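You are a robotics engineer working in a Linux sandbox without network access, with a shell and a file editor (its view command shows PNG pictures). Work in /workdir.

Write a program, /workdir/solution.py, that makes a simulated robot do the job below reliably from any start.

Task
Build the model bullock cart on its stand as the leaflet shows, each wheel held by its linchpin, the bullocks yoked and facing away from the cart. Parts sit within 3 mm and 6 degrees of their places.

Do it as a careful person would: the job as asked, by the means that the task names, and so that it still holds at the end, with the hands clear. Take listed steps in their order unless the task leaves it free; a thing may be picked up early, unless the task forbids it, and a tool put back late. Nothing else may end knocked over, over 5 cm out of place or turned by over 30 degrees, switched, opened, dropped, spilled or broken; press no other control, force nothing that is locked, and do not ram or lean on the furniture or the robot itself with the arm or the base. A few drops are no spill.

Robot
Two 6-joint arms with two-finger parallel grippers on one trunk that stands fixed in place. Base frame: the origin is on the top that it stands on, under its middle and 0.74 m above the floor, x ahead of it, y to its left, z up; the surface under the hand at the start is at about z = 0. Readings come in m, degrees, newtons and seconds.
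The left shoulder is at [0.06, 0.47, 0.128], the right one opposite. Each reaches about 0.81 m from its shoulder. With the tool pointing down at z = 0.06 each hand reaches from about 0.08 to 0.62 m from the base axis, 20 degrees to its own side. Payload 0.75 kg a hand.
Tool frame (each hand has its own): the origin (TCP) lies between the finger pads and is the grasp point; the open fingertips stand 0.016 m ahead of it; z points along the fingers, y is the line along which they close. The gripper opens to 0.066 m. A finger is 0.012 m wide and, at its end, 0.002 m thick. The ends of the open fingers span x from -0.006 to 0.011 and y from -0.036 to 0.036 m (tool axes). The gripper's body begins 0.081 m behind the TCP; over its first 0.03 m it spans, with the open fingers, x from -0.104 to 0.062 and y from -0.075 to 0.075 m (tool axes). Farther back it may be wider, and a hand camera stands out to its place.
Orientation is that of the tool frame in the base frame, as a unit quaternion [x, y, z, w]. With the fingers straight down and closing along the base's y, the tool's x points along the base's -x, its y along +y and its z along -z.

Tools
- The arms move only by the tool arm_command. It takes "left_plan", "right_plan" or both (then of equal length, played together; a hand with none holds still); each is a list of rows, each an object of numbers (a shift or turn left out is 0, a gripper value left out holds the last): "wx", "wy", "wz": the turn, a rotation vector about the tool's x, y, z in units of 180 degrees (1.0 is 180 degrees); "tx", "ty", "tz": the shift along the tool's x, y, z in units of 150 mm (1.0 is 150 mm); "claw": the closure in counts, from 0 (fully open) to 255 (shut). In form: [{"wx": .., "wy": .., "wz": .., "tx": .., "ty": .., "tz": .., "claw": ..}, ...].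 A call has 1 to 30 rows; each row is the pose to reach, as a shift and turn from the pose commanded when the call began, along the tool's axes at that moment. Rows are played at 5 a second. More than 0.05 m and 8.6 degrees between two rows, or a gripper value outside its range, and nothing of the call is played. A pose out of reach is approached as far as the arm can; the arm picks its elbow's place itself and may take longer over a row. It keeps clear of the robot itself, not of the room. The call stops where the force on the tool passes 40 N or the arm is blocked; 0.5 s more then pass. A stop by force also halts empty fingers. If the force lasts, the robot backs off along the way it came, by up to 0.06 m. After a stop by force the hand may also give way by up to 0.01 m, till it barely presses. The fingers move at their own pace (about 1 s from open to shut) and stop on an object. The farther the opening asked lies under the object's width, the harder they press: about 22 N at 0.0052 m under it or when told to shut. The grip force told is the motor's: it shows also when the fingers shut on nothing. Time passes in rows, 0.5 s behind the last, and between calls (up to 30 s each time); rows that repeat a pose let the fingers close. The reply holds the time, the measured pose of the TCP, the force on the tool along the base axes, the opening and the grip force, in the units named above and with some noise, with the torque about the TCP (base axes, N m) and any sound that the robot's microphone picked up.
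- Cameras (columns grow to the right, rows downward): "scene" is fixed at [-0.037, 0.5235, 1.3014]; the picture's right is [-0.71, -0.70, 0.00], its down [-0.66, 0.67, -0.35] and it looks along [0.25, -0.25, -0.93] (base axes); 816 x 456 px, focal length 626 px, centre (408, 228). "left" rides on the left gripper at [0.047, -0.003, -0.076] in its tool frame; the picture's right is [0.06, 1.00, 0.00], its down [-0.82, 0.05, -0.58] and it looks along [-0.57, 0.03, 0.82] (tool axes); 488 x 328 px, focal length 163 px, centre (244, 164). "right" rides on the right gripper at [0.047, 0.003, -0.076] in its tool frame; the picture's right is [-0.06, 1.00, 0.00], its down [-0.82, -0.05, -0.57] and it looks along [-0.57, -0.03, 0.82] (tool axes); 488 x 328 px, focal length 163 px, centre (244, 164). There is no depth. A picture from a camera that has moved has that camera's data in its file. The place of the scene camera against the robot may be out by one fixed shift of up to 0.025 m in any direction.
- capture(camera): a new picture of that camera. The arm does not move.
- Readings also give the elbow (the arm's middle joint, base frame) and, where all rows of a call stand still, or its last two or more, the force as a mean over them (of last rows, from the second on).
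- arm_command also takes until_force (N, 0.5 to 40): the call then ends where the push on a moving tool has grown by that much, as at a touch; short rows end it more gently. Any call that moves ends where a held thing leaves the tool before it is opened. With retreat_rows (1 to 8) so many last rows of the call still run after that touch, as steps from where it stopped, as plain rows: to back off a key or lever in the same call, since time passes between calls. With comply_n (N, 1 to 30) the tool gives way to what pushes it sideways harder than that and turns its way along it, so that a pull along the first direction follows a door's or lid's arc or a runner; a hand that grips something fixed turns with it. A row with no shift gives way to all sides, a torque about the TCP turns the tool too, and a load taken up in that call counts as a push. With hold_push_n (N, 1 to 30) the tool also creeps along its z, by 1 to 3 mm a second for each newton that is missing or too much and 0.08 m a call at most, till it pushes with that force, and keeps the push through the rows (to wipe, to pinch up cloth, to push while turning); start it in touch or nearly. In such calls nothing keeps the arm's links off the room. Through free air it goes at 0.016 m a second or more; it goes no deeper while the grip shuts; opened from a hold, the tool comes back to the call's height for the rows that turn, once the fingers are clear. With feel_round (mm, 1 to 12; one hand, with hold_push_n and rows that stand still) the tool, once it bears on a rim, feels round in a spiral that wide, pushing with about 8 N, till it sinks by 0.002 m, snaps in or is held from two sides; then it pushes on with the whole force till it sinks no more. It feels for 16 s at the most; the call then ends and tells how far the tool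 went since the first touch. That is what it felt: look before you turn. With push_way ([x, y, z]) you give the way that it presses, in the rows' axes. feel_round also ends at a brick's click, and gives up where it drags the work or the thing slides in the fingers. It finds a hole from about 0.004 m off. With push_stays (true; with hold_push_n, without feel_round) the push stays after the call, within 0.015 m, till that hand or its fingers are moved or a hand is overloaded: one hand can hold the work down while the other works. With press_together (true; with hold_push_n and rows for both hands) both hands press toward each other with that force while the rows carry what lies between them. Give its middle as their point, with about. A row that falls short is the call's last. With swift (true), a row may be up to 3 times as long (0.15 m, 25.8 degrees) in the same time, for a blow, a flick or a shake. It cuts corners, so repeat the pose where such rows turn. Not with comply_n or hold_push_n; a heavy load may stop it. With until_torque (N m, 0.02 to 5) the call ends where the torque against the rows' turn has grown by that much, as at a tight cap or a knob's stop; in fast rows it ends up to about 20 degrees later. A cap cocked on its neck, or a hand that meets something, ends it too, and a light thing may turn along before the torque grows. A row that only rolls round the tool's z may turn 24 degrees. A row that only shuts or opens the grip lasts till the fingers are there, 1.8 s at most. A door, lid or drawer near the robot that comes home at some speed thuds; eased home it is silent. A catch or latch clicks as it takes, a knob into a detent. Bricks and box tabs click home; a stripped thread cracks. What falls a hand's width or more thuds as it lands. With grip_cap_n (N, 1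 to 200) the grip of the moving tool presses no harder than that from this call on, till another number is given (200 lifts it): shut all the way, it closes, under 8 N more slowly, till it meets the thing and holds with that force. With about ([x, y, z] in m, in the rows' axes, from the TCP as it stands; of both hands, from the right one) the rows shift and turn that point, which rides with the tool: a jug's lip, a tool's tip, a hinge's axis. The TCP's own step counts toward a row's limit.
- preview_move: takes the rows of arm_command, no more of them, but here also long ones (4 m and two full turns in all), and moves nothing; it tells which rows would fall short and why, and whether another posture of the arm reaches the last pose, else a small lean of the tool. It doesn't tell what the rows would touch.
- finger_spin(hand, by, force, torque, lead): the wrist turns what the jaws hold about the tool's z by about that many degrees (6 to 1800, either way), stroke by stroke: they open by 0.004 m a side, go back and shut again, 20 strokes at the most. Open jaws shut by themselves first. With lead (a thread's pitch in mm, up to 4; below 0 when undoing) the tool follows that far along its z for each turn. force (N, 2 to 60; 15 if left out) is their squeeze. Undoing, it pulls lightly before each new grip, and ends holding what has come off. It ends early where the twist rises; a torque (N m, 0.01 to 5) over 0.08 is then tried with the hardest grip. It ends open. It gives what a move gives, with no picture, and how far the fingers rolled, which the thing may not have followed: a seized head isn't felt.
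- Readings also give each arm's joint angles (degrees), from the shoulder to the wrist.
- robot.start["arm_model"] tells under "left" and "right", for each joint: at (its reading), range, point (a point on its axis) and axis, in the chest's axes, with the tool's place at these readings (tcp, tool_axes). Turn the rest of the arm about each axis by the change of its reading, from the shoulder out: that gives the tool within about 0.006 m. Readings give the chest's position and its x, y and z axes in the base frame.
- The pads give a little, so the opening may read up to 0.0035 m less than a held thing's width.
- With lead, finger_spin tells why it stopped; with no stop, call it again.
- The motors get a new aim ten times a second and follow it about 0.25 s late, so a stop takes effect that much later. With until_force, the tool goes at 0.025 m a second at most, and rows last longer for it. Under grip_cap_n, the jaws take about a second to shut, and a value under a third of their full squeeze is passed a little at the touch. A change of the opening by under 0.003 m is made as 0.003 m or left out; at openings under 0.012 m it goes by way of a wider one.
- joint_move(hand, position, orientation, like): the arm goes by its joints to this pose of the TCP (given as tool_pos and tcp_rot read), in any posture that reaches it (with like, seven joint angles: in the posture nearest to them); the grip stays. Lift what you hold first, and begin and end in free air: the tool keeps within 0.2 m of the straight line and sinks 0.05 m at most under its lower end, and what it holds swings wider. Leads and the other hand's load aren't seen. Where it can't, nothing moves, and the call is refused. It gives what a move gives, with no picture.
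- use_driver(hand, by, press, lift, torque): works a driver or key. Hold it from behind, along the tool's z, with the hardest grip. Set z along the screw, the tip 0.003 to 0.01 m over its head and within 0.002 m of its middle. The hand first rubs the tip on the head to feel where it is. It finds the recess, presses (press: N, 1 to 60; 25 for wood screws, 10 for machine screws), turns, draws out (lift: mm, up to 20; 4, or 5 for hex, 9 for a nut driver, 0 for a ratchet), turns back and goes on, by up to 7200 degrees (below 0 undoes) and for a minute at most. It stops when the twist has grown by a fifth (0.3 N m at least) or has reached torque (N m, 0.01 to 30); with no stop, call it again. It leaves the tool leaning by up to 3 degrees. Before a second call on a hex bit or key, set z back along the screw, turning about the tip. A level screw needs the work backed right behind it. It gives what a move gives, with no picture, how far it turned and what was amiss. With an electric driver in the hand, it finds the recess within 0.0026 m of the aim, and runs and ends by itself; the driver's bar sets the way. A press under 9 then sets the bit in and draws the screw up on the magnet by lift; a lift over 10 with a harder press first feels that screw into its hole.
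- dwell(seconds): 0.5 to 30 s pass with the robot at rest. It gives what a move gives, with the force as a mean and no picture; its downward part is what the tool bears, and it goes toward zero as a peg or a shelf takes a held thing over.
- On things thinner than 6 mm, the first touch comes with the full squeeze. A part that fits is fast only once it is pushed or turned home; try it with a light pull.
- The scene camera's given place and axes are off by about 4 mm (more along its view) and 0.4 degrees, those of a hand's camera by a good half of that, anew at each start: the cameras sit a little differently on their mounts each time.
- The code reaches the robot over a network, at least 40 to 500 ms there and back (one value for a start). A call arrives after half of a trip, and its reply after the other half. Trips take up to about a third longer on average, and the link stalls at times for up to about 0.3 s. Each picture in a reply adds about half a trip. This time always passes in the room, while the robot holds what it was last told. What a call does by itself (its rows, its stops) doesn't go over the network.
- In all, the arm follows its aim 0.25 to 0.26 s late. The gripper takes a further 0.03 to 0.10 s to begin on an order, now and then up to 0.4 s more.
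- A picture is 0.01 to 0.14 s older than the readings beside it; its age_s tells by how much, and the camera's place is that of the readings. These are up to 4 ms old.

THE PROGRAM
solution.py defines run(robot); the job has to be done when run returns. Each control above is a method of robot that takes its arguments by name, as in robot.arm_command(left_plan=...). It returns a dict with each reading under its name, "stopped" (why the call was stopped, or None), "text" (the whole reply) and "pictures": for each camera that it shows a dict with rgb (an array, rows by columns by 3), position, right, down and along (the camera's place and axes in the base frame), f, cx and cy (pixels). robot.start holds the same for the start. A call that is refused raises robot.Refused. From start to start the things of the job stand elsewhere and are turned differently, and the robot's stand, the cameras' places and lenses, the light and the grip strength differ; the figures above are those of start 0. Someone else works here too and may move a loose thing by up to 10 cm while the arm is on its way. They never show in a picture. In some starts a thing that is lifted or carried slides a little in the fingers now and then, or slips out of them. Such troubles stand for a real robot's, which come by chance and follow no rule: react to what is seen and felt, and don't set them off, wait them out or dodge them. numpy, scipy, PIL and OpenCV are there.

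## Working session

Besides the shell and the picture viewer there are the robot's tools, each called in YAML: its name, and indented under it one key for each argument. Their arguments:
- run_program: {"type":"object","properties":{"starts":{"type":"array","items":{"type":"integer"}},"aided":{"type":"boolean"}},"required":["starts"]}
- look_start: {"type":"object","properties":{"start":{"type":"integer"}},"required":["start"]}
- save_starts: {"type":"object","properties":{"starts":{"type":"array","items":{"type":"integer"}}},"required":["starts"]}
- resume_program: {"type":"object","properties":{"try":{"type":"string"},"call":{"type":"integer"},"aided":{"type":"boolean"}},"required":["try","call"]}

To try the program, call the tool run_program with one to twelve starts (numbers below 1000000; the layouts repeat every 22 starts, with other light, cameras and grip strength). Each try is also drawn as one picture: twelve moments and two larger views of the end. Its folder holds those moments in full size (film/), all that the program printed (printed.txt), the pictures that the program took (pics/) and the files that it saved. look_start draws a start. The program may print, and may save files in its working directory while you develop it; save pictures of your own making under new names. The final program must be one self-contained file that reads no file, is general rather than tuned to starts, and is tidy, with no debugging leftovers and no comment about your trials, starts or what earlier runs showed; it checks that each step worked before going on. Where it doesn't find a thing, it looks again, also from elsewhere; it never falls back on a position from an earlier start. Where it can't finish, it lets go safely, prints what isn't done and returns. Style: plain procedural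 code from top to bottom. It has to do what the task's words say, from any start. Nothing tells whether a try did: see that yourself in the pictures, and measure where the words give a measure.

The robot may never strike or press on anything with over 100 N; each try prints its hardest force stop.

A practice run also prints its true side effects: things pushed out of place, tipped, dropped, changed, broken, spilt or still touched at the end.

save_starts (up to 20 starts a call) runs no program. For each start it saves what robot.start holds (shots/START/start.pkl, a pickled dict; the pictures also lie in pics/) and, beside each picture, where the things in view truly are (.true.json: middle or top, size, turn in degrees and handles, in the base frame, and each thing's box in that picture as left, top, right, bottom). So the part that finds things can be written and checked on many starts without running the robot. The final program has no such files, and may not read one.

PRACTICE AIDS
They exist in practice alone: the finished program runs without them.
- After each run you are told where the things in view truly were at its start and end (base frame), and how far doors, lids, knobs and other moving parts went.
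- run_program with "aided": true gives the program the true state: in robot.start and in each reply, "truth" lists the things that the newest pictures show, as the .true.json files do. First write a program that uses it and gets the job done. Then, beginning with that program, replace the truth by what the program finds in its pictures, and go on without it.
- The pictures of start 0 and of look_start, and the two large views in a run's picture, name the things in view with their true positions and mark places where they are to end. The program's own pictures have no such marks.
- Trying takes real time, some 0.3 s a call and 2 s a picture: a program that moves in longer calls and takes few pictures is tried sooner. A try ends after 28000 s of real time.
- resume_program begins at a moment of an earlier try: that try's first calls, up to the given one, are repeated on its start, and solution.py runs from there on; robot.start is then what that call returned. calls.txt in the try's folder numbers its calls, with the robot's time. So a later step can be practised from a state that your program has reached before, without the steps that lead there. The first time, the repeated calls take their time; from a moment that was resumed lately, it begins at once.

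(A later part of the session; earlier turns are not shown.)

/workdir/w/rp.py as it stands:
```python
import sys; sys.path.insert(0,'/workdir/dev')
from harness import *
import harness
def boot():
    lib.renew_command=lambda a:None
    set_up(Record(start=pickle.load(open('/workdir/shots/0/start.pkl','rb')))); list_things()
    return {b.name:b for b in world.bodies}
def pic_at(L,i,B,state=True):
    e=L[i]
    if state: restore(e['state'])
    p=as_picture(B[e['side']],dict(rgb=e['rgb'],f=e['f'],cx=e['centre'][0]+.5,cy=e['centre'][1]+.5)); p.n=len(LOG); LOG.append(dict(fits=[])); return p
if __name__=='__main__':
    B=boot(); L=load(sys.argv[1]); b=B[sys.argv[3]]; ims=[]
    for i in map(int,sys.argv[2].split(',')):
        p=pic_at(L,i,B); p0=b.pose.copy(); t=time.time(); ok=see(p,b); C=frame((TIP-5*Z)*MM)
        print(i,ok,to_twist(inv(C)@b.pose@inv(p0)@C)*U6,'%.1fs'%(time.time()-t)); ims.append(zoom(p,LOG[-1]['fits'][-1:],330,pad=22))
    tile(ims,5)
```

```bash
cd /workdir && cat src/p8y_stuck.py src/p8x_pins.py; cat w/g4.py; cat w/n.sh; cat w/fin.py
```

```text
# ---------------------------------------------------------------- freeing a linchpin that is stuck in its board
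# A pin that is driven into the wood beside the holes cannot be pulled: the board comes with it. It does give way
# along the board, so it is tipped first. Then it either works its way up while the board is held down, and can be
# plucked, or it topples further, and can be pressed flat.

BOARD_TOP = 14 * MM
PIN_HOLES = np.array([(-80, 20), (-80, 80), (80, -20), (80, -80)]) * MM
WHEEL_SLOT = np.array([58, 1]) * MM


def tilt_of(pin):
    return np.arccos(np.clip(place_of(pin)[2, 2], -1, 1))


def height_of(pin, board):
    return relative(board, pin)[0][2, 3]


def board_holding(part):
    """The board in whose wood a part is stuck, if it is."""
    for board in world.landmarks[1:]:
        tip = relative(board, part)[0][:3, 3]
        buried = (abs(tip) < (0.145, 0.13, BOARD_TOP - 2 * MM)).all() and tilt_of(part) < 75 * DEG
        in_hole = tilt_of(part) < 12 * DEG and norm(PIN_HOLES - tip[:2], axis=1).min() < 8 * MM
        in_slot = (abs(abs(tip[:2]) - WHEEL_SLOT) < (40 * MM, 7 * MM)).all()
        if part.form is PIN and buried and not in_hole and not in_slot:
            return board
    return None


def foot_of(pin, board):
    """A frame on the board under a pin's collar, with x along the board as the pin leans or else ahead."""
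    top, pose = place_of(board) @ frame(BOARD_TOP * Z), place_of(pin)
    along = top[:3, 0] * np.sign(top[:3, 0] @ (pose[:3, 2] + 0.25 * X))
    return frame(np.r_[apply(pose, COLLAR)[:2], top[2, 3]], np.c_[along, np.cross(Z, along), Z])


def back_off(arm, gap):
    """Opens the fingers and draws them back, also if a knock should stop them."""
    for _ in range(3):
        if play(arm, [command_for(arm, readings_for(arm, place_of(arm) @ frame(-30 * MM * Z)))] * 3, gap):
            return


def hover_at(pin, board, tools, gap):
    """Brings a hand, along its fingers, to the best of some poses in the frame of a pin's foot."""
    def tool(out):
        return foot_of(pin, board) @ tools[choice] @ frame(-out * MM * Z)

    scene, way = obstacles(pin), -(foot_of(pin, board) @ tools[0])[:3, 2] * 25 * MM
    costs = np.array([reach_costs(arm, scene, foot_of(pin, board) @ tools, gap, way) for arm in world.arms])
    if np.isinf(costs.min()):
        raise Setback("no room to work the %s loose" % pin.name)
    side, choice = np.unravel_index(costs.argmin(), costs.shape)
    arm = world.arms[side]
    park(arm.other)
    set_gap(arm, max(gap, 12 * MM))
    travel(arm, tool(36))
    settle(arm, line_between(arm, tool(36), tool(26)), FINGERTIPS, 0.6, 1.5 * MM, 3)
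    if look(arm, pin) is False:
        raise Setback("the %s is not where it was" % pin.name)
    set_gap(arm, gap)
    settle(arm, line_between(arm, tool(20), tool(0)), FINGERTIPS, 0.8, 0.7 * MM, 4)
    note("# hover", choice, costs[side], to_twist(inv(tool(0)) @ place_of(arm)) * U6)
    return arm


def bear_down(arm, way, force):
    """Moves the hand on along a way in short steps, until it pushes down with some force."""
    step = readings_for(arm, frame(unit(way) * MM) @ place_of(arm)) - arm.joints
    for _ in range(round(norm(way) / MM)):
        if arm.push > force or not play(arm, [arm.command + step] * 2):
            break
    probe("down")  # dev


def roll_over(pin, board):
    """Takes the head loosely between the fingers, rolls it along the board and lets go, all in one short stroke."""
    wide, snug = 21 * MM, 12.3 * MM
    astride = frame(np.array([6.5, 0, 2.5]) * MM) @ turn(Y, 18 * DEG) @ frame(-wide / 2 * X)
    arm = hover_at(pin, board, [astride @ tool for tool in fingers_at((0, 0, 0), X)], wide)
    pivot = foot_of(pin, board) @ frame(2.75 * MM * X)
    tools = [pivot @ turn(Y, angle * DEG) @ inv(pivot) @ place_of(arm) for angle in (0, 0, 7, 14, 21, 27, 27, 27)]
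    tools += [frame(3 * MM * Z) @ tools[-1] @ frame(-back * MM * Z) for back in (0, 8, 20, 30)]
    line = np.array([readings_for(arm, tool) for tool in tools])
    path = command_for(arm, line, np.outer([1] * 8 + [0] * 4, np.sign(line[7] - line[0])))
    reply = world.robot.arm_command(**plan_for(arm, path, [snug] * 8 + [wide] * 4))
    take_readings(reply)
    renew_command(arm)
    if reply["stopped"]:
        back_off(arm, wide)
    world.robot.dwell(seconds=5)


def creep(arm, height):
    """Raises the hand very slowly. Gives the upward force on it at the end."""
    follow(arm, line_between(arm, place_of(arm), frame(height * Z) @ place_of(arm), 0.12 * MM))
    probe("creep")  # dev
    return arm.push


def pluck(arm, pin, board, unladen):
    """Pinches a pin that has nearly come out and pulls on it. The weight tells whether the board stays behind."""
    set_gap(arm, arm.gap, 2)
    set_gap(arm, 0)
    probe("shut", unladen)  # dev
    start = place_of(arm)
    if np.mean([creep(arm, 3 * MM) for _ in range(3)][1:]) > unladen - 2.2:
        shift(arm, 25 * MM * Z)
        lay_in_slot(arm, pin, board)
    else:
        follow(arm, line_between(arm, place_of(arm), start, 0.3 * MM))
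        set_gap(arm, 15 * MM)


def lay_in_slot(arm, pin, board):
    """Lets a pin down from the fingertips into an empty wheel slot, where it cannot roll away."""
    def tool(height):
        tools = place_of(board) @ frame(slot) @ fingers_at((0, 0, height), Y)
        return tools[strain(arm, tools).argmin()]

    slot = np.r_[WHEEL_SLOT * np.sign(relative(board, pin)[0][1, 3]), BOARD_TOP]
    pin.pose, pin.known = place_of(board) @ frame(slot), False
    disturb(board, 3)
    try:
        for height in (90, 30):
            travel(arm, tool(height))
            look(arm, board)
        settle(arm, line_between(arm, tool(25), tool(13)), FINGERTIPS, 0.3, 0.8 * MM, 4)
        probe("over")  # dev
        follow(arm, line_between(arm, tool(13), tool(3), 3 * MM))
        probe("lowered")  # dev
    finally:
        set_gap(arm, 15 * MM)


def draw_out(pin, board):
    """Holds the board down to either side of a leaning pin for as long as that works its way up, then takes it."""
    arm = hover_at(pin, board, fingers_at((9, 0, 3), Y), 26 * MM)
    unladen = np.mean([creep(arm, 3 * MM) for _ in range(3)][1:])
    shift(arm, -8 * MM * Z)
    bear_down(arm, -14 * MM * Z, 15)
    heights = [height_of(pin, board)]
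    while len(heights) < 5 or heights[-1] > heights[-4] + 0.7 * MM:
        world.robot.dwell(seconds=5)
        disturb(pin, 1.5)
        seen = look(arm, pin)
        probe("hold", bool(seen), relative(board, pin)[0][:3, 3] / MM, tilt_of(pin) / DEG)  # dev
        heights.append(height_of(pin, board) * bool(seen))
    checkpoint("risen")
    if heights[-1] > 8 * MM and tilt_of(pin) < 40 * DEG:
        pluck(arm, pin, board, unladen)
    shift(arm, 35 * MM * Z)


def press_flat(pin, board):
    """Presses on the head of a pin that has toppled, with the groove between the fingertips."""
    arm = hover_at(pin, board, fingers_at((15, 1.2 * (-1) ** pin.efforts, 22), Y), 3 * MM)
    bear_down(arm, foot_of(pin, board)[:3, :3] @ (-5 * MM, 0, -14 * MM), 25)
    set_gap(arm, 20 * MM)
    shift(arm, 35 * MM * Z)


def work_loose(pin, board):
    """Takes the next step in freeing a pin, and finds it again."""
    pin.efforts += 1
    if pin.efforts > 25:
        raise Defeat("the %s is stuck fast in its board" % pin.name)
    note("# stuck", relative(board, pin)[0][:3, 3] / MM, tilt_of(pin) / DEG)
    axes = frame(axes=foot_of(pin, board)[:3, :3])
    tipped = [axes @ turn(Y, tilt * DEG) for tilt in (15, 27, 39, 49, 57)]
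    tipped = [frame((BOARD_TOP + 5.8 * MM - SUPPORT) * Z) @ pose @ frame(-PIN.middle) for pose in tipped]
    for part in world.parts:
        if part.form is PIN:
            part.rests = resting_poses(PIN, part.twins, part.kind.rests) + tipped
        if part is not pin and not part.parent and (abs(relative(board, part)[0][:2, 3]) < 0.13).all():
            attach(part, board)
    try:
        (roll_over if tilt_of(pin) < 13 * DEG else draw_out if tilt_of(pin) < 40 * DEG else press_flat)(pin, board)
    finally:
        probe("off")  # dev
        disturb(board, 3)
        pin.known, world.knocks = False, 0
    confirm(pin)
    probe("found", middle_of(pin) / MM, tilt_of(pin) / DEG)  # dev


# ---------------------------------------------------------------- setting a linchpin upright
# A linchpin has play in its hole and topples across the axle. Once its head has been eased
# a little past the middle, friction holds it there.

HEAD = 28 * MM * Z
MOST_LEAN, PAST_MIDDLE = 1.45 * MM, 1.1 * MM
ROUND_HEAD, CLEAR_OF_HEAD = 12.6 * MM, 26 * MM


def lean_of(arm, pin):
    """How far the head of a seated linchpin stands off its hole, toward the front of the cart."""
    for _ in range(3):
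        put_in_seat(pin)
        if look(arm, pin, 0):
            note("lean", (apply(pin.pose, HEAD) - apply(pin.seat, HEAD)) / MM, vagueness(pin, world.stand, [HEAD]) / MM, true_tilt(pin))
            return apply(pin.pose, HEAD)[0] - pin.seat[0, 3]
    raise Setback("the %s cannot be made out in its hole" % pin.name)


def plan_nudge(pin):
    """An arm and a pose in the cart's frame with the fingers before and behind the head, the camera outward."""
    tools = np.array([grip.tool for grip in grips(apply(pin.seat, HEAD) / MM, X, -Z, 0, range(-50, 51, 10), 0)])
    inward, scene = tools[:, 1, 0] * pin.seat[1, 3] < 0, obstacles(pin)
    costs = [reach_costs(arm, scene, place_of(world.stand) @ tools, CLEAR_OF_HEAD, 25 * MM * Z) for arm in world.arms]
    costs = vary(np.array(costs) + 1.5 * inward, pin)
    a, t = np.unravel_index(costs.argmin(), costs.shape)
    note("nudge", a, costs[a][t], tools[t][:3, 2], inward[t])
    if np.isinf(costs.min()):
        raise Setback("no way to reach the " + pin.name)
    return world.arms[a], tools[t]


def nudge(arm, pin, tool, side):
    """Shuts the fingers slowly, and not quite, round a place just past the middle from the side the head leans to."""
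    for _ in range(6):
        beside = place_of(world.stand) @ frame(-side * PAST_MIDDLE * X) @ tool
        settle(arm, line_between(arm, frame(15 * MM * Z) @ beside, beside), FINGERTIPS, 1, 0.5 * MM, 1)
        placed_picture(arm, pin)
        off = apply(relative(world.stand, arm)[0], FINGERTIPS)[0] - apply(pin.seat, HEAD)
        if abs(off[0] + side * PAST_MIDDLE) < 0.45 * MM and norm(off) < 3 * MM:
            set_gap(arm, ROUND_HEAD, 10, grip_cap_n=2)
            note("caged", off / MM, arm.gap / MM)
            set_gap(arm, CLEAR_OF_HEAD, grip_cap_n=200)
            return


def straighten(pin):
    """Tells whether a seated linchpin stands upright, after nudging it if need be."""
    for _ in range(3):
        with suppress(Setback):
            arm, tool = plan_nudge(pin)
            above = frame(22 * MM * Z) @ place_of(world.stand) @ tool
            park(arm.other)
            set_gap(arm, CLEAR_OF_HEAD)
            travel(arm, above)
            try:
                for _ in range(6):
                    lean = lean_of(arm, pin)
                    if abs(lean) < MOST_LEAN:
                        return True
                    nudge(arm, pin, tool, np.sign(lean))
            finally:
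                follow(arm, line_between(arm, place_of(arm), above))
        say("pin leans")
        pin.tries += 1
    return False
import sys,re; sys.path.insert(0,'/workdir/w')
import g1
from g1 import *
harness.OUT=open('/dev/null','w')
def plan_note(*a):
    if a[0]=='plan': P.append('w%g c%.1f f%d tilt%.0f'%(a[4],a[7],a[8],np.degrees(np.arccos(-a[9][2]))))
lib.note=plan_note
for run in sys.argv[2:]:
    cp=re.search(r'CHECKPOINT (\d+) right wheel done',open(f'runs/{run}/notes.txt').read()).group(1); out=[]
    for d in map(float,sys.argv[1].split(',')):
        restore(pickle.load(open(f'runs/{run}/cp{cp}.pkl','rb')))
        b=min((B['left linchpin'],B['right linchpin']),key=lambda b:norm(middle_of(b)[:2]-(.06,.47)))
        bd=max(world.landmarks[1:],key=lambda m:middle_of(m)[1]); 
        for p in world.parts+[bd]:
            if p is bd or (not p.parent and (abs(relative(bd,p)[0][:2,3])<.13).all()): p.pose=frame(d*MM*X)@p.pose
        P=[]; g1.LOGS=[]
        for w in ways_out(b):
            if plan_pick(b,w)[0]: break
        out.append(P[-1] if P else 'NONE')
    a=world.arms[0]; q=joints_at('left',upright(.19,.47,.02)); off=(tool_at('left',q-a.offsets)[0,3]-.19)/MM
    print(run[-2:],'r%.0f'%(norm(middle_of(b)[:2]-(.06,.47))/MM),'ax %.0f'%np.degrees(np.arccos(place_of(b)[:3,2]@unit((middle_of(b)-SHOULDER['left'])*(1,1,0)))),'off%+.0f'%off,' | '.join(out),flush=True)
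# n.sh run from to [grep -v pattern]
D=/workdir/runs/$1; [ -d $D ] || D=$(ls -d /workdir/runs/$1* | tail -1)
awk -F'[][]' -v a=$2 -v b=$3 '/^\[/{c=$2} c>=a&&c<=b' $D/notes.txt | grep -v -E "${4:-ZZZ}" | sed 's/np.float64//g; s/  */ /g; s/ (([0-9.]*), ([0-9.]*))//' | cut -c1-${5:-170}
# fin.py runs: last true misfit of every part, in the stand's frame
import sys; sys.path.insert(0,'/workdir/w')
from rp import *
SEATS={'cart wheel':[(-65,44.5,57.5),(-65,-44.5,57.5)],'brass linchpin':[(-65,60,68.5),(-65,-60,68.5)],'white toy bullock':[(82,-32,51)],'black toy bullock':[(82,32,51)],'cart bed':[(-9.5,0,81)],'cart side rail':[(-75,22,93.5),(-75,-22,93.5)],'green peg doll':[(-14,0,93)],'cart yoke':[(97.6,0,85)]}
for pat in sys.argv[1:]:
  for d in sorted(glob.glob(f'/workdir/runs/{pat}*')):
    if not os.path.exists(d+'/log.pkl'): continue
    L=pickle.load(open(d+'/log.pkl','rb')); last={}; S=None
    for e in L:
        T=e['truth'] or []; S=([t for t in T if t['name']=='cart stand'] or [S])[0]
        for t in T:
            if t['name'] in SEATS and S:
                c=apply(inv(truth_pose(S)),t['centre'])/MM
                for k,s in enumerate(SEATS[t['name']]):
                    if norm(c-s)<12:
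                        yaw=(t['yaw']-S['yaw']+45)%90-45 if t['name'] not in('brass linchpin','green peg doll') else 0
                        last[t['name'],k]=(norm(c-s),t['tilt']%90 if t['tilt']<45 else abs(90-t['tilt']),abs(yaw),e['call'])
    out=[]
    for n,ss in SEATS.items():
        for k in range(len(ss)):
            v=last.get((n,k)); out.append(n.split()[-1][:4]+(' --' if v is None else ' %.1f/%d/%d%s'%(*v[:3],'!' if v[0]>2.9 or max(v[1:3])>5 else '')))
    print(d.split('/')[-1],' '.join(out))
```

```bash
cd /workdir && cat src/p2_shapes.py; sed -n 1,206p src/p1_geometry.py | grep -n "def \|^[A-Z_]* *=" | head -60; ls runs | tail -15
```

```text
# ---------------------------------------------------------------- shapes (millimetres)
# The stand's frame is the cart's: x points from the axle to the bullocks and y to the cart's left.

SIDES = (1, -1)
AXLE_X, AXLE_Z, PIN_Y = -65, 58, 60
PEGS_X, YOKE_X = (-88, -45), 97.6


def peg(x, radius, foot, top):
    return "brown", lathe([(radius, foot), (radius, top - 2), (radius - 1, top)], (x, 0, 0))


def spindle(side):
    outline = [(5, 34 * side), (5, 65 * side), (2.6, 70 * side)]
    return "steel", lathe(outline, (AXLE_X, 0, AXLE_Z), axis=1, corners=12)


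STAND = shape(
    ("grey", box(-135, 135, -80, 80, 2, 16), *[box(41.4, 102.6, 20.4 * s, 43.6 * s, 8, 16) for s in SIDES]),
    ("black", box(-90, -30, -7.2, 7.2, 16, 50)),
    ("brown", box(-100, -20, -18, 18, 50, 68)),
    ("brown", box(-73, -57, -34, 34, 50, 67)),
    *[spindle(s) for s in SIDES], *[peg(x, 3.8, 68, 79.5) for x in PEGS_X])
BOARD = shape(("pine", box(-140, 140, -130, 130, 0, 14)))
LEAFLET = shape(("white", apply(turn(Y, 35.8 * DEG), box(-2, 0, -240, 240, 0, 326))))
WHEEL = shape(
    ("red", lathe([(10.4, -10), (10.4, 10)]), lathe([(5.3, -10), (5.3, 10)])),
    ("tyre", lathe([(40, -4), (40, 4)], corners=48), lathe([(33, -4), (33, 4)], corners=48)),
    ("", lathe([(32, -1.5), (32, 1.5)])))
PIN = shape(
    ("brass", lathe([(0.5, 0), (1.15, 2.2), (1.15, 12.7)])),
    ("brass", lathe([(2.75, 12.7), (2.75, 19.9)])),
    ("brass", lathe([(2.9, 19.9), (6, 23), (6, 34.1), (3.1, 37.1)])))
DOLL = shape(
    ("green", lathe([(5.8, 0), (7, 1.4), (7, 22.5), (6.5, 25), (3.8, 28.3)])),
    ("skin", egg((0, 0, 32.6), (5.7, 5.9, 5.9), 90)),
    ("green", egg((0, 0, 37.5), (3.6, 6.7, 6.7), 90)))
YOKE = shape(
    ("orange", box(-6.5, 6.5, -50, 50, 0, 10), lathe([(4, 0), (4, 10)])),
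    *[("orange", egg((0, 51 * s, 5), (5.5, 5.3, 5.2))) for s in SIDES])
BED = shape(
    ("yellow", box(-125, 0, -28, 28, 0, 12), *[box(-117.8, -32.3, 18.9 * s, 25.1 * s, 4, 12) for s in SIDES],
     *[lathe([(4.7, 0), (4.7, 12)], (x, 0, 0)) for x in PEGS_X], lathe([(7.7, 4), (7.7, 12)], (-14, 0, 0))),
    ("yellow", box(-1, 106.3, -5.9, 5.9, 0.2, 11.9)),
    peg(YOKE_X, 3.5, 12, 26.1))
RAIL = shape(
    ("blue", box(-46.1, 46.1, -2.35, 2.35, 36, 42.7)),
    ("blue", box(-42, 42, -2.35, 2.35, 0.2, 12.1)),
    *[("blue", box(x - 2.9, x + 2.9, -1.8, 1.8, 12.1, 36)) for x in np.linspace(-38.4, 38.4, 7)])


def bullock(coat):
    pieces = [("pink", egg((-8.2, 0, 55.2), (13.1, 13.2, 14.3))),
              ("green", box(-29.8, 29.8, -11, 11, 0.2, 7.4)),
              (coat, egg((-3.9, 0, 51.9), (32.2, 12.6, 16.3))),
              (coat, egg((4.1, 0, 69), (8, 6.1, 8.1))),
              (coat, egg((26, 0, 60.1), (14.9, 7.6, 11.2))),
              (coat, egg((45.1, 0, 64.1), (11.9, 7.2, 7.9), 35)),
              (coat, rod((-33, 0, 55.7), (-38.7, 0, 44.9), 1.1, 1.1)),
              (coat, rod((-38.7, 0, 44.9), (-37.8, 0, 27.4), 1.1, 1.1))]
    for s in SIDES:
        pieces += [(coat, rod((x, 5.9 * s, 7.4), (x, 6.5 * s, 46), 2.8, 4.4)) for x in (-23.9, 17.4)]
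        pieces += [(coat, egg((40.1, 9.6 * s, 66), (1.5, 3.9, 2))),
                   ("orange", rod((41.2, 3 * s, 68.2), (41.1, 8 * s, 76.8), 2.1, 1.6)),
                   ("orange", rod((41.1, 8 * s, 76.8), (42.1, 6 * s, 86), 1.6, 0.6))]
    return shape(*pieces)


# The hand, in the tool's frame. The middle of a fingertip's edge is at TIP.
TIP = np.array([3.7, 0, 15.7])


def finger_ring(z, outer=None):
    back = TIP[2] - z
    near, far, inner, outer = -1.4 - 0.36 * back, 8.9 + 0.19 * back, 0.1 * back - 0.1, outer or 0.8 + 0.48 * back
    return [(near, inner, z), (far, inner, z), (far, outer, z), (near, outer, z)]


FINGER_END = np.array([finger_ring(TIP[2]), finger_ring(-25)])
FINGER_ROOT = [np.array([finger_ring(-25), finger_ring(-42, 25), finger_ring(-58, 25)]),
               lathe([(10, 7.3), (10, 26.5)], (16, 0, -50.5), axis=1, corners=12), box(-19, 18.5, 7.6, 26, -81, -57)]
PALM = [box(-25, 20, -78, 78, -103, -74), box(-105, -25, -22, 22, -135, -88), box(-32, 32, -32, 32, -200, -103)]
CAMERA_BOX = box(20, 60, -12, 12, -111, -74)


def hand_shape(gap):
    pieces = [("black", FINGER_END)] + [("", rings) for rings in FINGER_ROOT]
    fingers = [(paint, (rings + Y * gap / 2 / MM) * (1, s, 1)) for s in SIDES for paint, rings in pieces]
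    return shape(*fingers, *[("", rings) for rings in PALM])


def balls(solids, spacing, radius):
    """Balls (x, y, z, radius) in metres that cover some solids."""
    points = np.vstack([surface_points(rings, spacing) for rings in solids])
    return np.c_[points, np.full(len(points), radius)] * MM


FINGER_BALLS = np.vstack([balls([np.array([finger_ring(TIP[2]), finger_ring(0)])], 3, 0),
                          balls([np.array([finger_ring(0), finger_ring(-25)])], 5, 1.5), balls(FINGER_ROOT, 12, 5)])
PALM_BALLS = balls(PALM + [CAMERA_BOX], 20, 10)
BASE_BALLS = balls([lathe([(105, 0), (105, 7)]), lathe([(75, 7), (75, 80)]), lathe([(50, 80), (50, 180)])], 7, 0)


def hand_balls(gap):
    finger = FINGER_BALLS + (0, gap / 2, 0, 0)
    return np.vstack([finger, finger * (1, -1, 1, 1), PALM_BALLS])


def skin(form):
    """Balls that cover a shape, closer together on its small solids and along its sharp edges."""
    sharp = form.kind == CREASE
    lines = [np.linspace(a, b, int(norm(a - b) / (2 * MM)), endpoint=False)
             for a, b in zip(form.starts[sharp], form.ends[sharp])]
    faces = [balls([solid.rings / MM], np.clip(solid.radius / MM / 12, 2.5, 7), 0) for solid in form.solids]
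    return np.vstack(faces + [np.c_[line, np.zeros(len(line))] for line in lines])
25:def frame(place=(0, 0, 0), axes=np.eye(3)):
31:def turn(axis, angle):
35:def from_twist(twist):
39:def to_twist(pose):
43:def adjoint(pose):
50:def apply(pose, points):
54:def unit(vector):
58:def spread(mm, degrees):
65:SHOULDER = {"left": np.array([0.06, 0.47, 0.128]), "right": np.array([0.06, -0.47, 0.128])}
68:FLANGE = turn(Y, np.pi / 2)[:3, :3]
71:def linkage(side, q):
82:def tool_at(side, q):
86:def tools_at(side, q):
95:def jacobian(side, q):
102:def joints_at(side, tool):
124:def box(x0, x1, y0, y1, z0, z1):
128:def lathe(outline, at=(0, 0, 0), axis=2, corners=20):
135:def egg(at, radii, pitch=0):
141:def rod(start, end, start_radius, end_radius):
147:def convex(rings):
168:def surface_points(rings, spacing):
184:def shape(*pieces):
099_start87
100_start0
101_start53
101_start54
101_start55
101_start56
101_start57
101_start59
101_start60
101_start62
101_start63
101_start64
101_start69
101_start72
rp
```

```bash
cd /workdir && sh w/n.sh 101_start72 1130 1460 "settle|views|fit |try " 190 | head -120; ls runs/101_start72 | head -30; cat w/tp.py
```

```text
[1130] pic442 r yoke n164 s0.85 m0.74 e3.8 x8 WIDE 
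[1132] pic443 r yoke n155 s0.73 m0.62 e2.5 x3 
[1134] pic444 r yoke n109 s0.71 m0.53 e1.1 x12 WIDE 
[1136] pic445 r yoke n126 s0.73 m0.64 e2.7 x8 WIDE 
[1140] pic446 r yoke n126 s0.74 m0.62 e2.4 x5 
[1140] at grip [0.91 0.26 0.18 0.15 0.05 0.07]
[1141] gap 9.60 13.00
[1143] the fingers missed the yoke
[1143] CHECKPOINT 1143 yoke real 3467
[1145] pic447 r bed n22 s0.87 m0.61 e0.1 x0 WIDE 
[1145] pic447 r yoke n194 s0.87 m0.78 e4.6 x2 WIDE 
[1145] plan yoke right w 13.00 [-0.05 0.45 -0.89] 100 5.01 1 [-0.41 0.32 -0.85]
[1148] pic448 r yoke n166 s0.82 m0.72 e3.6 x7 WIDE 
[1150] pic449 r yoke n181 s0.82 m0.65 e2.9 x5 WIDE 
[1153] pic450 r yoke n124 s0.73 m0.64 e2.6 x4 WIDE 
[1156] pic451 r yoke n130 s0.73 m0.66 e3.0 x0 WIDE 
[1162] pic452 r yoke n185 s0.76 m0.68 e3.5 x0 WIDE 
[1162] at grip [-2.12 -3.23 -0.64 -1.53 0.35 0.64]
[1163] gap 9.60 13.00
[1165] the fingers missed the yoke
[1165] CHECKPOINT 1165 yoke real 3493
[1167] pic453 r yoke n137 s0.74 m0.65 e2.5 x11 
[1167] plan yoke right w 13.00 [ 0. 0. -1.] 100 12.62 2 [-0.03 -0.03 -1. ]
[1170] pic454 r yoke n103 s0.70 m0.62 e2.3 x3 WIDE 
[1172] pic455 r yoke n109 s0.72 m0.66 e2.8 x2 
[1178] pic456 r yoke n122 s0.67 m0.62 e2.6 x2 
[1184] pic457 r yoke n121 s0.65 m0.59 e2.2 x4 
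[1190] pic458 r yoke n134 s0.80 m0.69 e3.4 x2 WIDE 
[1190] at grip [ 7.57 0.71 -6.52 -0.09 -3.31 0.7 ]
[1191] gap 9.40 13.00
[1193] the fingers missed the yoke
[1197] inspected True [0.11 0.39 0.48] 0.75
[1199] inspected True [-0.04 0.73 0.42] 0.55
[1201] inspected True [0.12 1.07 0.16] 0.63
[1203] inspected True [0.14 1.09 0.17] 0.47
[1205] inspected True [-0.62 0.79 4.11] 0.53
[1205] nudge 0 2.81 [ 0. -0.17 -0.98] False
[1209] pic464 l bed n26 s0.87 m0.68 e0.8 x0 WIDE 
[1209] lean [ 0.99 0.11 -0.38] 0.65 TRUE 5 [0.387, 0.087, 0.068]
[1212] inspected True [-0.72 0.67 3.82] 0.49
[1212] nudge 0 0.29 [ 0. 0.5 -0.87] False
[1215] lean [-1.18 -0.1 -0.61] 0.50 TRUE 6 [0.388, 0.206, 0.068]
[1218] inspected True [0.23 0.83 0.74] 0.49
[1220] inspected True [0.35 0.45 0.39] 0.49
[1222] inspected True [-0.25 0.2 0.24] 0.44
[1224] inspected True [-0.15 0.37 0.42] 0.50
[1226] inspected True [-0.29 0.36 0.22] 0.54
[1228] inspected True [-0.28 1.04 2.58] 0.77
[1230] inspected True [-0.39 1.08 2.79] 0.71
[1230] review ['yoke']
[1230] CHECKPOINT 1230 yoke real 3569
[1234] pic474 r yoke n117 s0.75 m0.71 e2.9 x8 WIDE 
[1236] shove -19.94 [15.45 4.14 0. ] [-12.99 -1.35 1.72] [ 0.01 0.01 -1. ] 43
[1239] pic476 r yoke n76 s0.72 m0.70 e2.1 x2 WIDE 
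[1242] pic477 r yoke n137 s0.81 m0.76 e3.7 x10 WIDE 
[1246] pic478 r yoke n122 s0.77 m0.74 e3.1 x13 WIDE 
[1249] pic479 r yoke n113 s0.80 m0.77 e3.2 x12 WIDE 
[1255] pic480 r yoke n101 s0.84 m0.79 e3.1 x13 WIDE 
[1255] at grip [ 3.83 4.9 3.37 0.44 -0.36 -2.58]
[1258] shoved [ 288.2 -150.2 17.5] tip gap 26 F [ 0 0 -1] pin [388 206 68] t6 B [345 400 7] -90
[1258] there was no room to take the yoke
[1258] CHECKPOINT 1258 yoke real 3609
[1260] pic482 r bed n16 s0.89 m0.55 e-0.2 x0 WIDE 
[1260] pic482 r yoke n200 s0.85 m0.73 e4.1 x2 WIDE 
[1260] plan yoke right w 13.00 [ 0. 0. -1.] 100 12.73 2 [ 0.01 -0. -1. ]
[1263] pic483 r yoke n141 s0.94 m0.77 e4.1 x0 
[1265] pic484 r yoke n156 s0.97 m0.73 e3.8 x1 
[1268] pic485 r yoke n177 s0.97 m0.87 e5.9 x1 
[1268] at grip [-0.17 -0.25 0.74 -0.12 -0.01 0.36]
[1269] gap 12.00 13.00
[1271] pic486 r yoke n172 s0.95 m0.84 e5.5 x2 
[1271] lifted [-0.32 0.08 1.79 0.4 -1.14 0.02] 12.00
[1271] CHECKPOINT 1271 yoke real 3625
[1271] held inf 11.03
[1273] pic487 r yoke n169 s0.97 m0.81 e5.1 x0 
[1275] pic488 l yoke n181 s0.89 m0.77 e4.2 x7 
[1278] pic489 l stand n125 s0.91 m0.70 e2.6 x1 WIDE 
[1278] pic489 l yoke n71 s0.88 m0.78 e2.8 x4 
[1281] pic490 l yoke n68 s0.86 m0.76 e2.7 x2 
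[1283] pic491 l stand n87 s0.94 m0.74 e2.1 x1 WIDE 
[1283] pic491 l yoke n70 s0.84 m0.77 e2.8 x3 
[1283] at grip [-0.02 -0.45 0.3 0.05 0.15 0.36]
[1284] gap 8.90 10.00
[1287] pic492 r yoke n133 s0.96 m0.88 e5.2 x1 
[1288] pic493 l yoke n78 s0.91 m0.77 e2.8 x7 
[1288] passed [-0.52 0.05 0.51 0.39 0.34 0.23] 8.90
[1288] CHECKPOINT 1288 yoke real 3643
[1288] held inf 7.89
[1292] pic494 l yoke n86 s0.98 m0.67 e1.9 x0 
[1294] pic495 r yoke n189 s0.95 m0.82 e4.8 x1 
[1297] pic496 r bed n19 s0.98 m0.82 e0.9 x0 WIDE 
[1297] pic496 r yoke n165 s0.92 m0.78 e4.0 x0 WIDE 
[1299] pic497 r yoke n127 s0.91 m0.74 e3.5 x0 
[1302] pic498 r bed n25 s0.95 m0.83 e1.2 x0 WIDE 
[1302] pic498 r yoke n140 s0.91 m0.68 e3.0 x1 
[1302] at grip [ 0.69 -0.34 -0.01 -0.11 -0.17 -0.14]
[1303] gap 9.10 10.00
[1306] pic499 l yoke n86 s0.98 m0.86 e3.7 x1 
[1307] pic500 r yoke n133 s0.93 m0.67 e2.8 x2 
[1307] passed [ 0.32 0.23 -0.13 0.44 2.61 -0.18] 8.90
[1307] CHECKPOINT 1307 yoke real 3666
[1307] held inf 4.73
[1311] pic501 r yoke n140 s0.97 m0.77 e3.9 x1 
[1313] pic502 l yoke n194 s0.97 m0.82 e4.8 x4 
[1316] pic503 l yoke n128 s0.97 m0.80 e4.1 x2 
[1320] pic504 l yoke n154 s0.98 m0.77 e4.2 x0 
[1324] pic505 l yoke n176 s0.98 m0.79 e4.8 x2 
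[1328] pic506 l yoke n175 s0.97 m0.74 e4.2 x6 
[1331] pic507 l yoke n171 s0.97 m0.81 e5.0 x1 
[1331] at grip [-0.43 0.75 -0.18 -0.23 0.09 0.98]
[1332] gap 12.50 13.00
[1335] pic508 r yoke n116 s0.93 m0.78 e3.8 x0 
[1336] pic509 l yoke n188 s0.97 m0.76 e4.6 x1 
[1336] passed [-0.54 -0.13 -0.15 -0.72 -0.04 0.74] 12.50
[1336] CHECKPOINT 1336 yoke real 3700
[1336] held 2.06 7.73
[1336] seat left 2.06 [ 0. 0.01 -1. ]
[1340] pic510 l stand n158 s0.74 m0.74 e3.8 x0 WIDE 
[1340] pic510 l yoke n190 s0.98 m0.85 e5.9 x0 
[1342] pic511 r yoke n138 s0.94 m0.65 e2.3 x2 
calls.txt
cp1005.pkl
cp1021.pkl
cp1038.pkl
cp1053.pkl
cp1078.pkl
cp108.pkl
cp1092.pkl
cp1102.pkl
cp1123.pkl
cp1143.pkl
cp1165.pkl
cp118.pkl
cp1230.pkl
cp1258.pkl
cp1271.pkl
cp1288.pkl
cp1307.pkl
cp1336.pkl
cp1347.pkl
cp137.pkl
cp1400.pkl
cp157.pkl
cp173.pkl
cp192.pkl
cp215.pkl
cp235.pkl
cp240.pkl
cp255.pkl
cp279.pkl
# tp.py run name: how the truth of things changes
import sys; sys.path.insert(0,'/workdir/w')
from rp import *
L=load(sys.argv[1]); seen=[]
for i,e in enumerate(L):
    for t in e['truth'] or []:
        if any(n in t['name'] for n in sys.argv[2:]) and t['centre'][2]<.05:
            k=(t['name'],np.array(t['centre']),t['yaw'],t['tilt'])
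            if not any(k[0]==s[0] and norm(k[1]-s[1])<.002 and abs(k[2]-s[2])<6 for s in seen[-6:]): seen.append(k); print(i,e['call'],k[0][-8:],k[1]*1e3,k[2],k[3])
```

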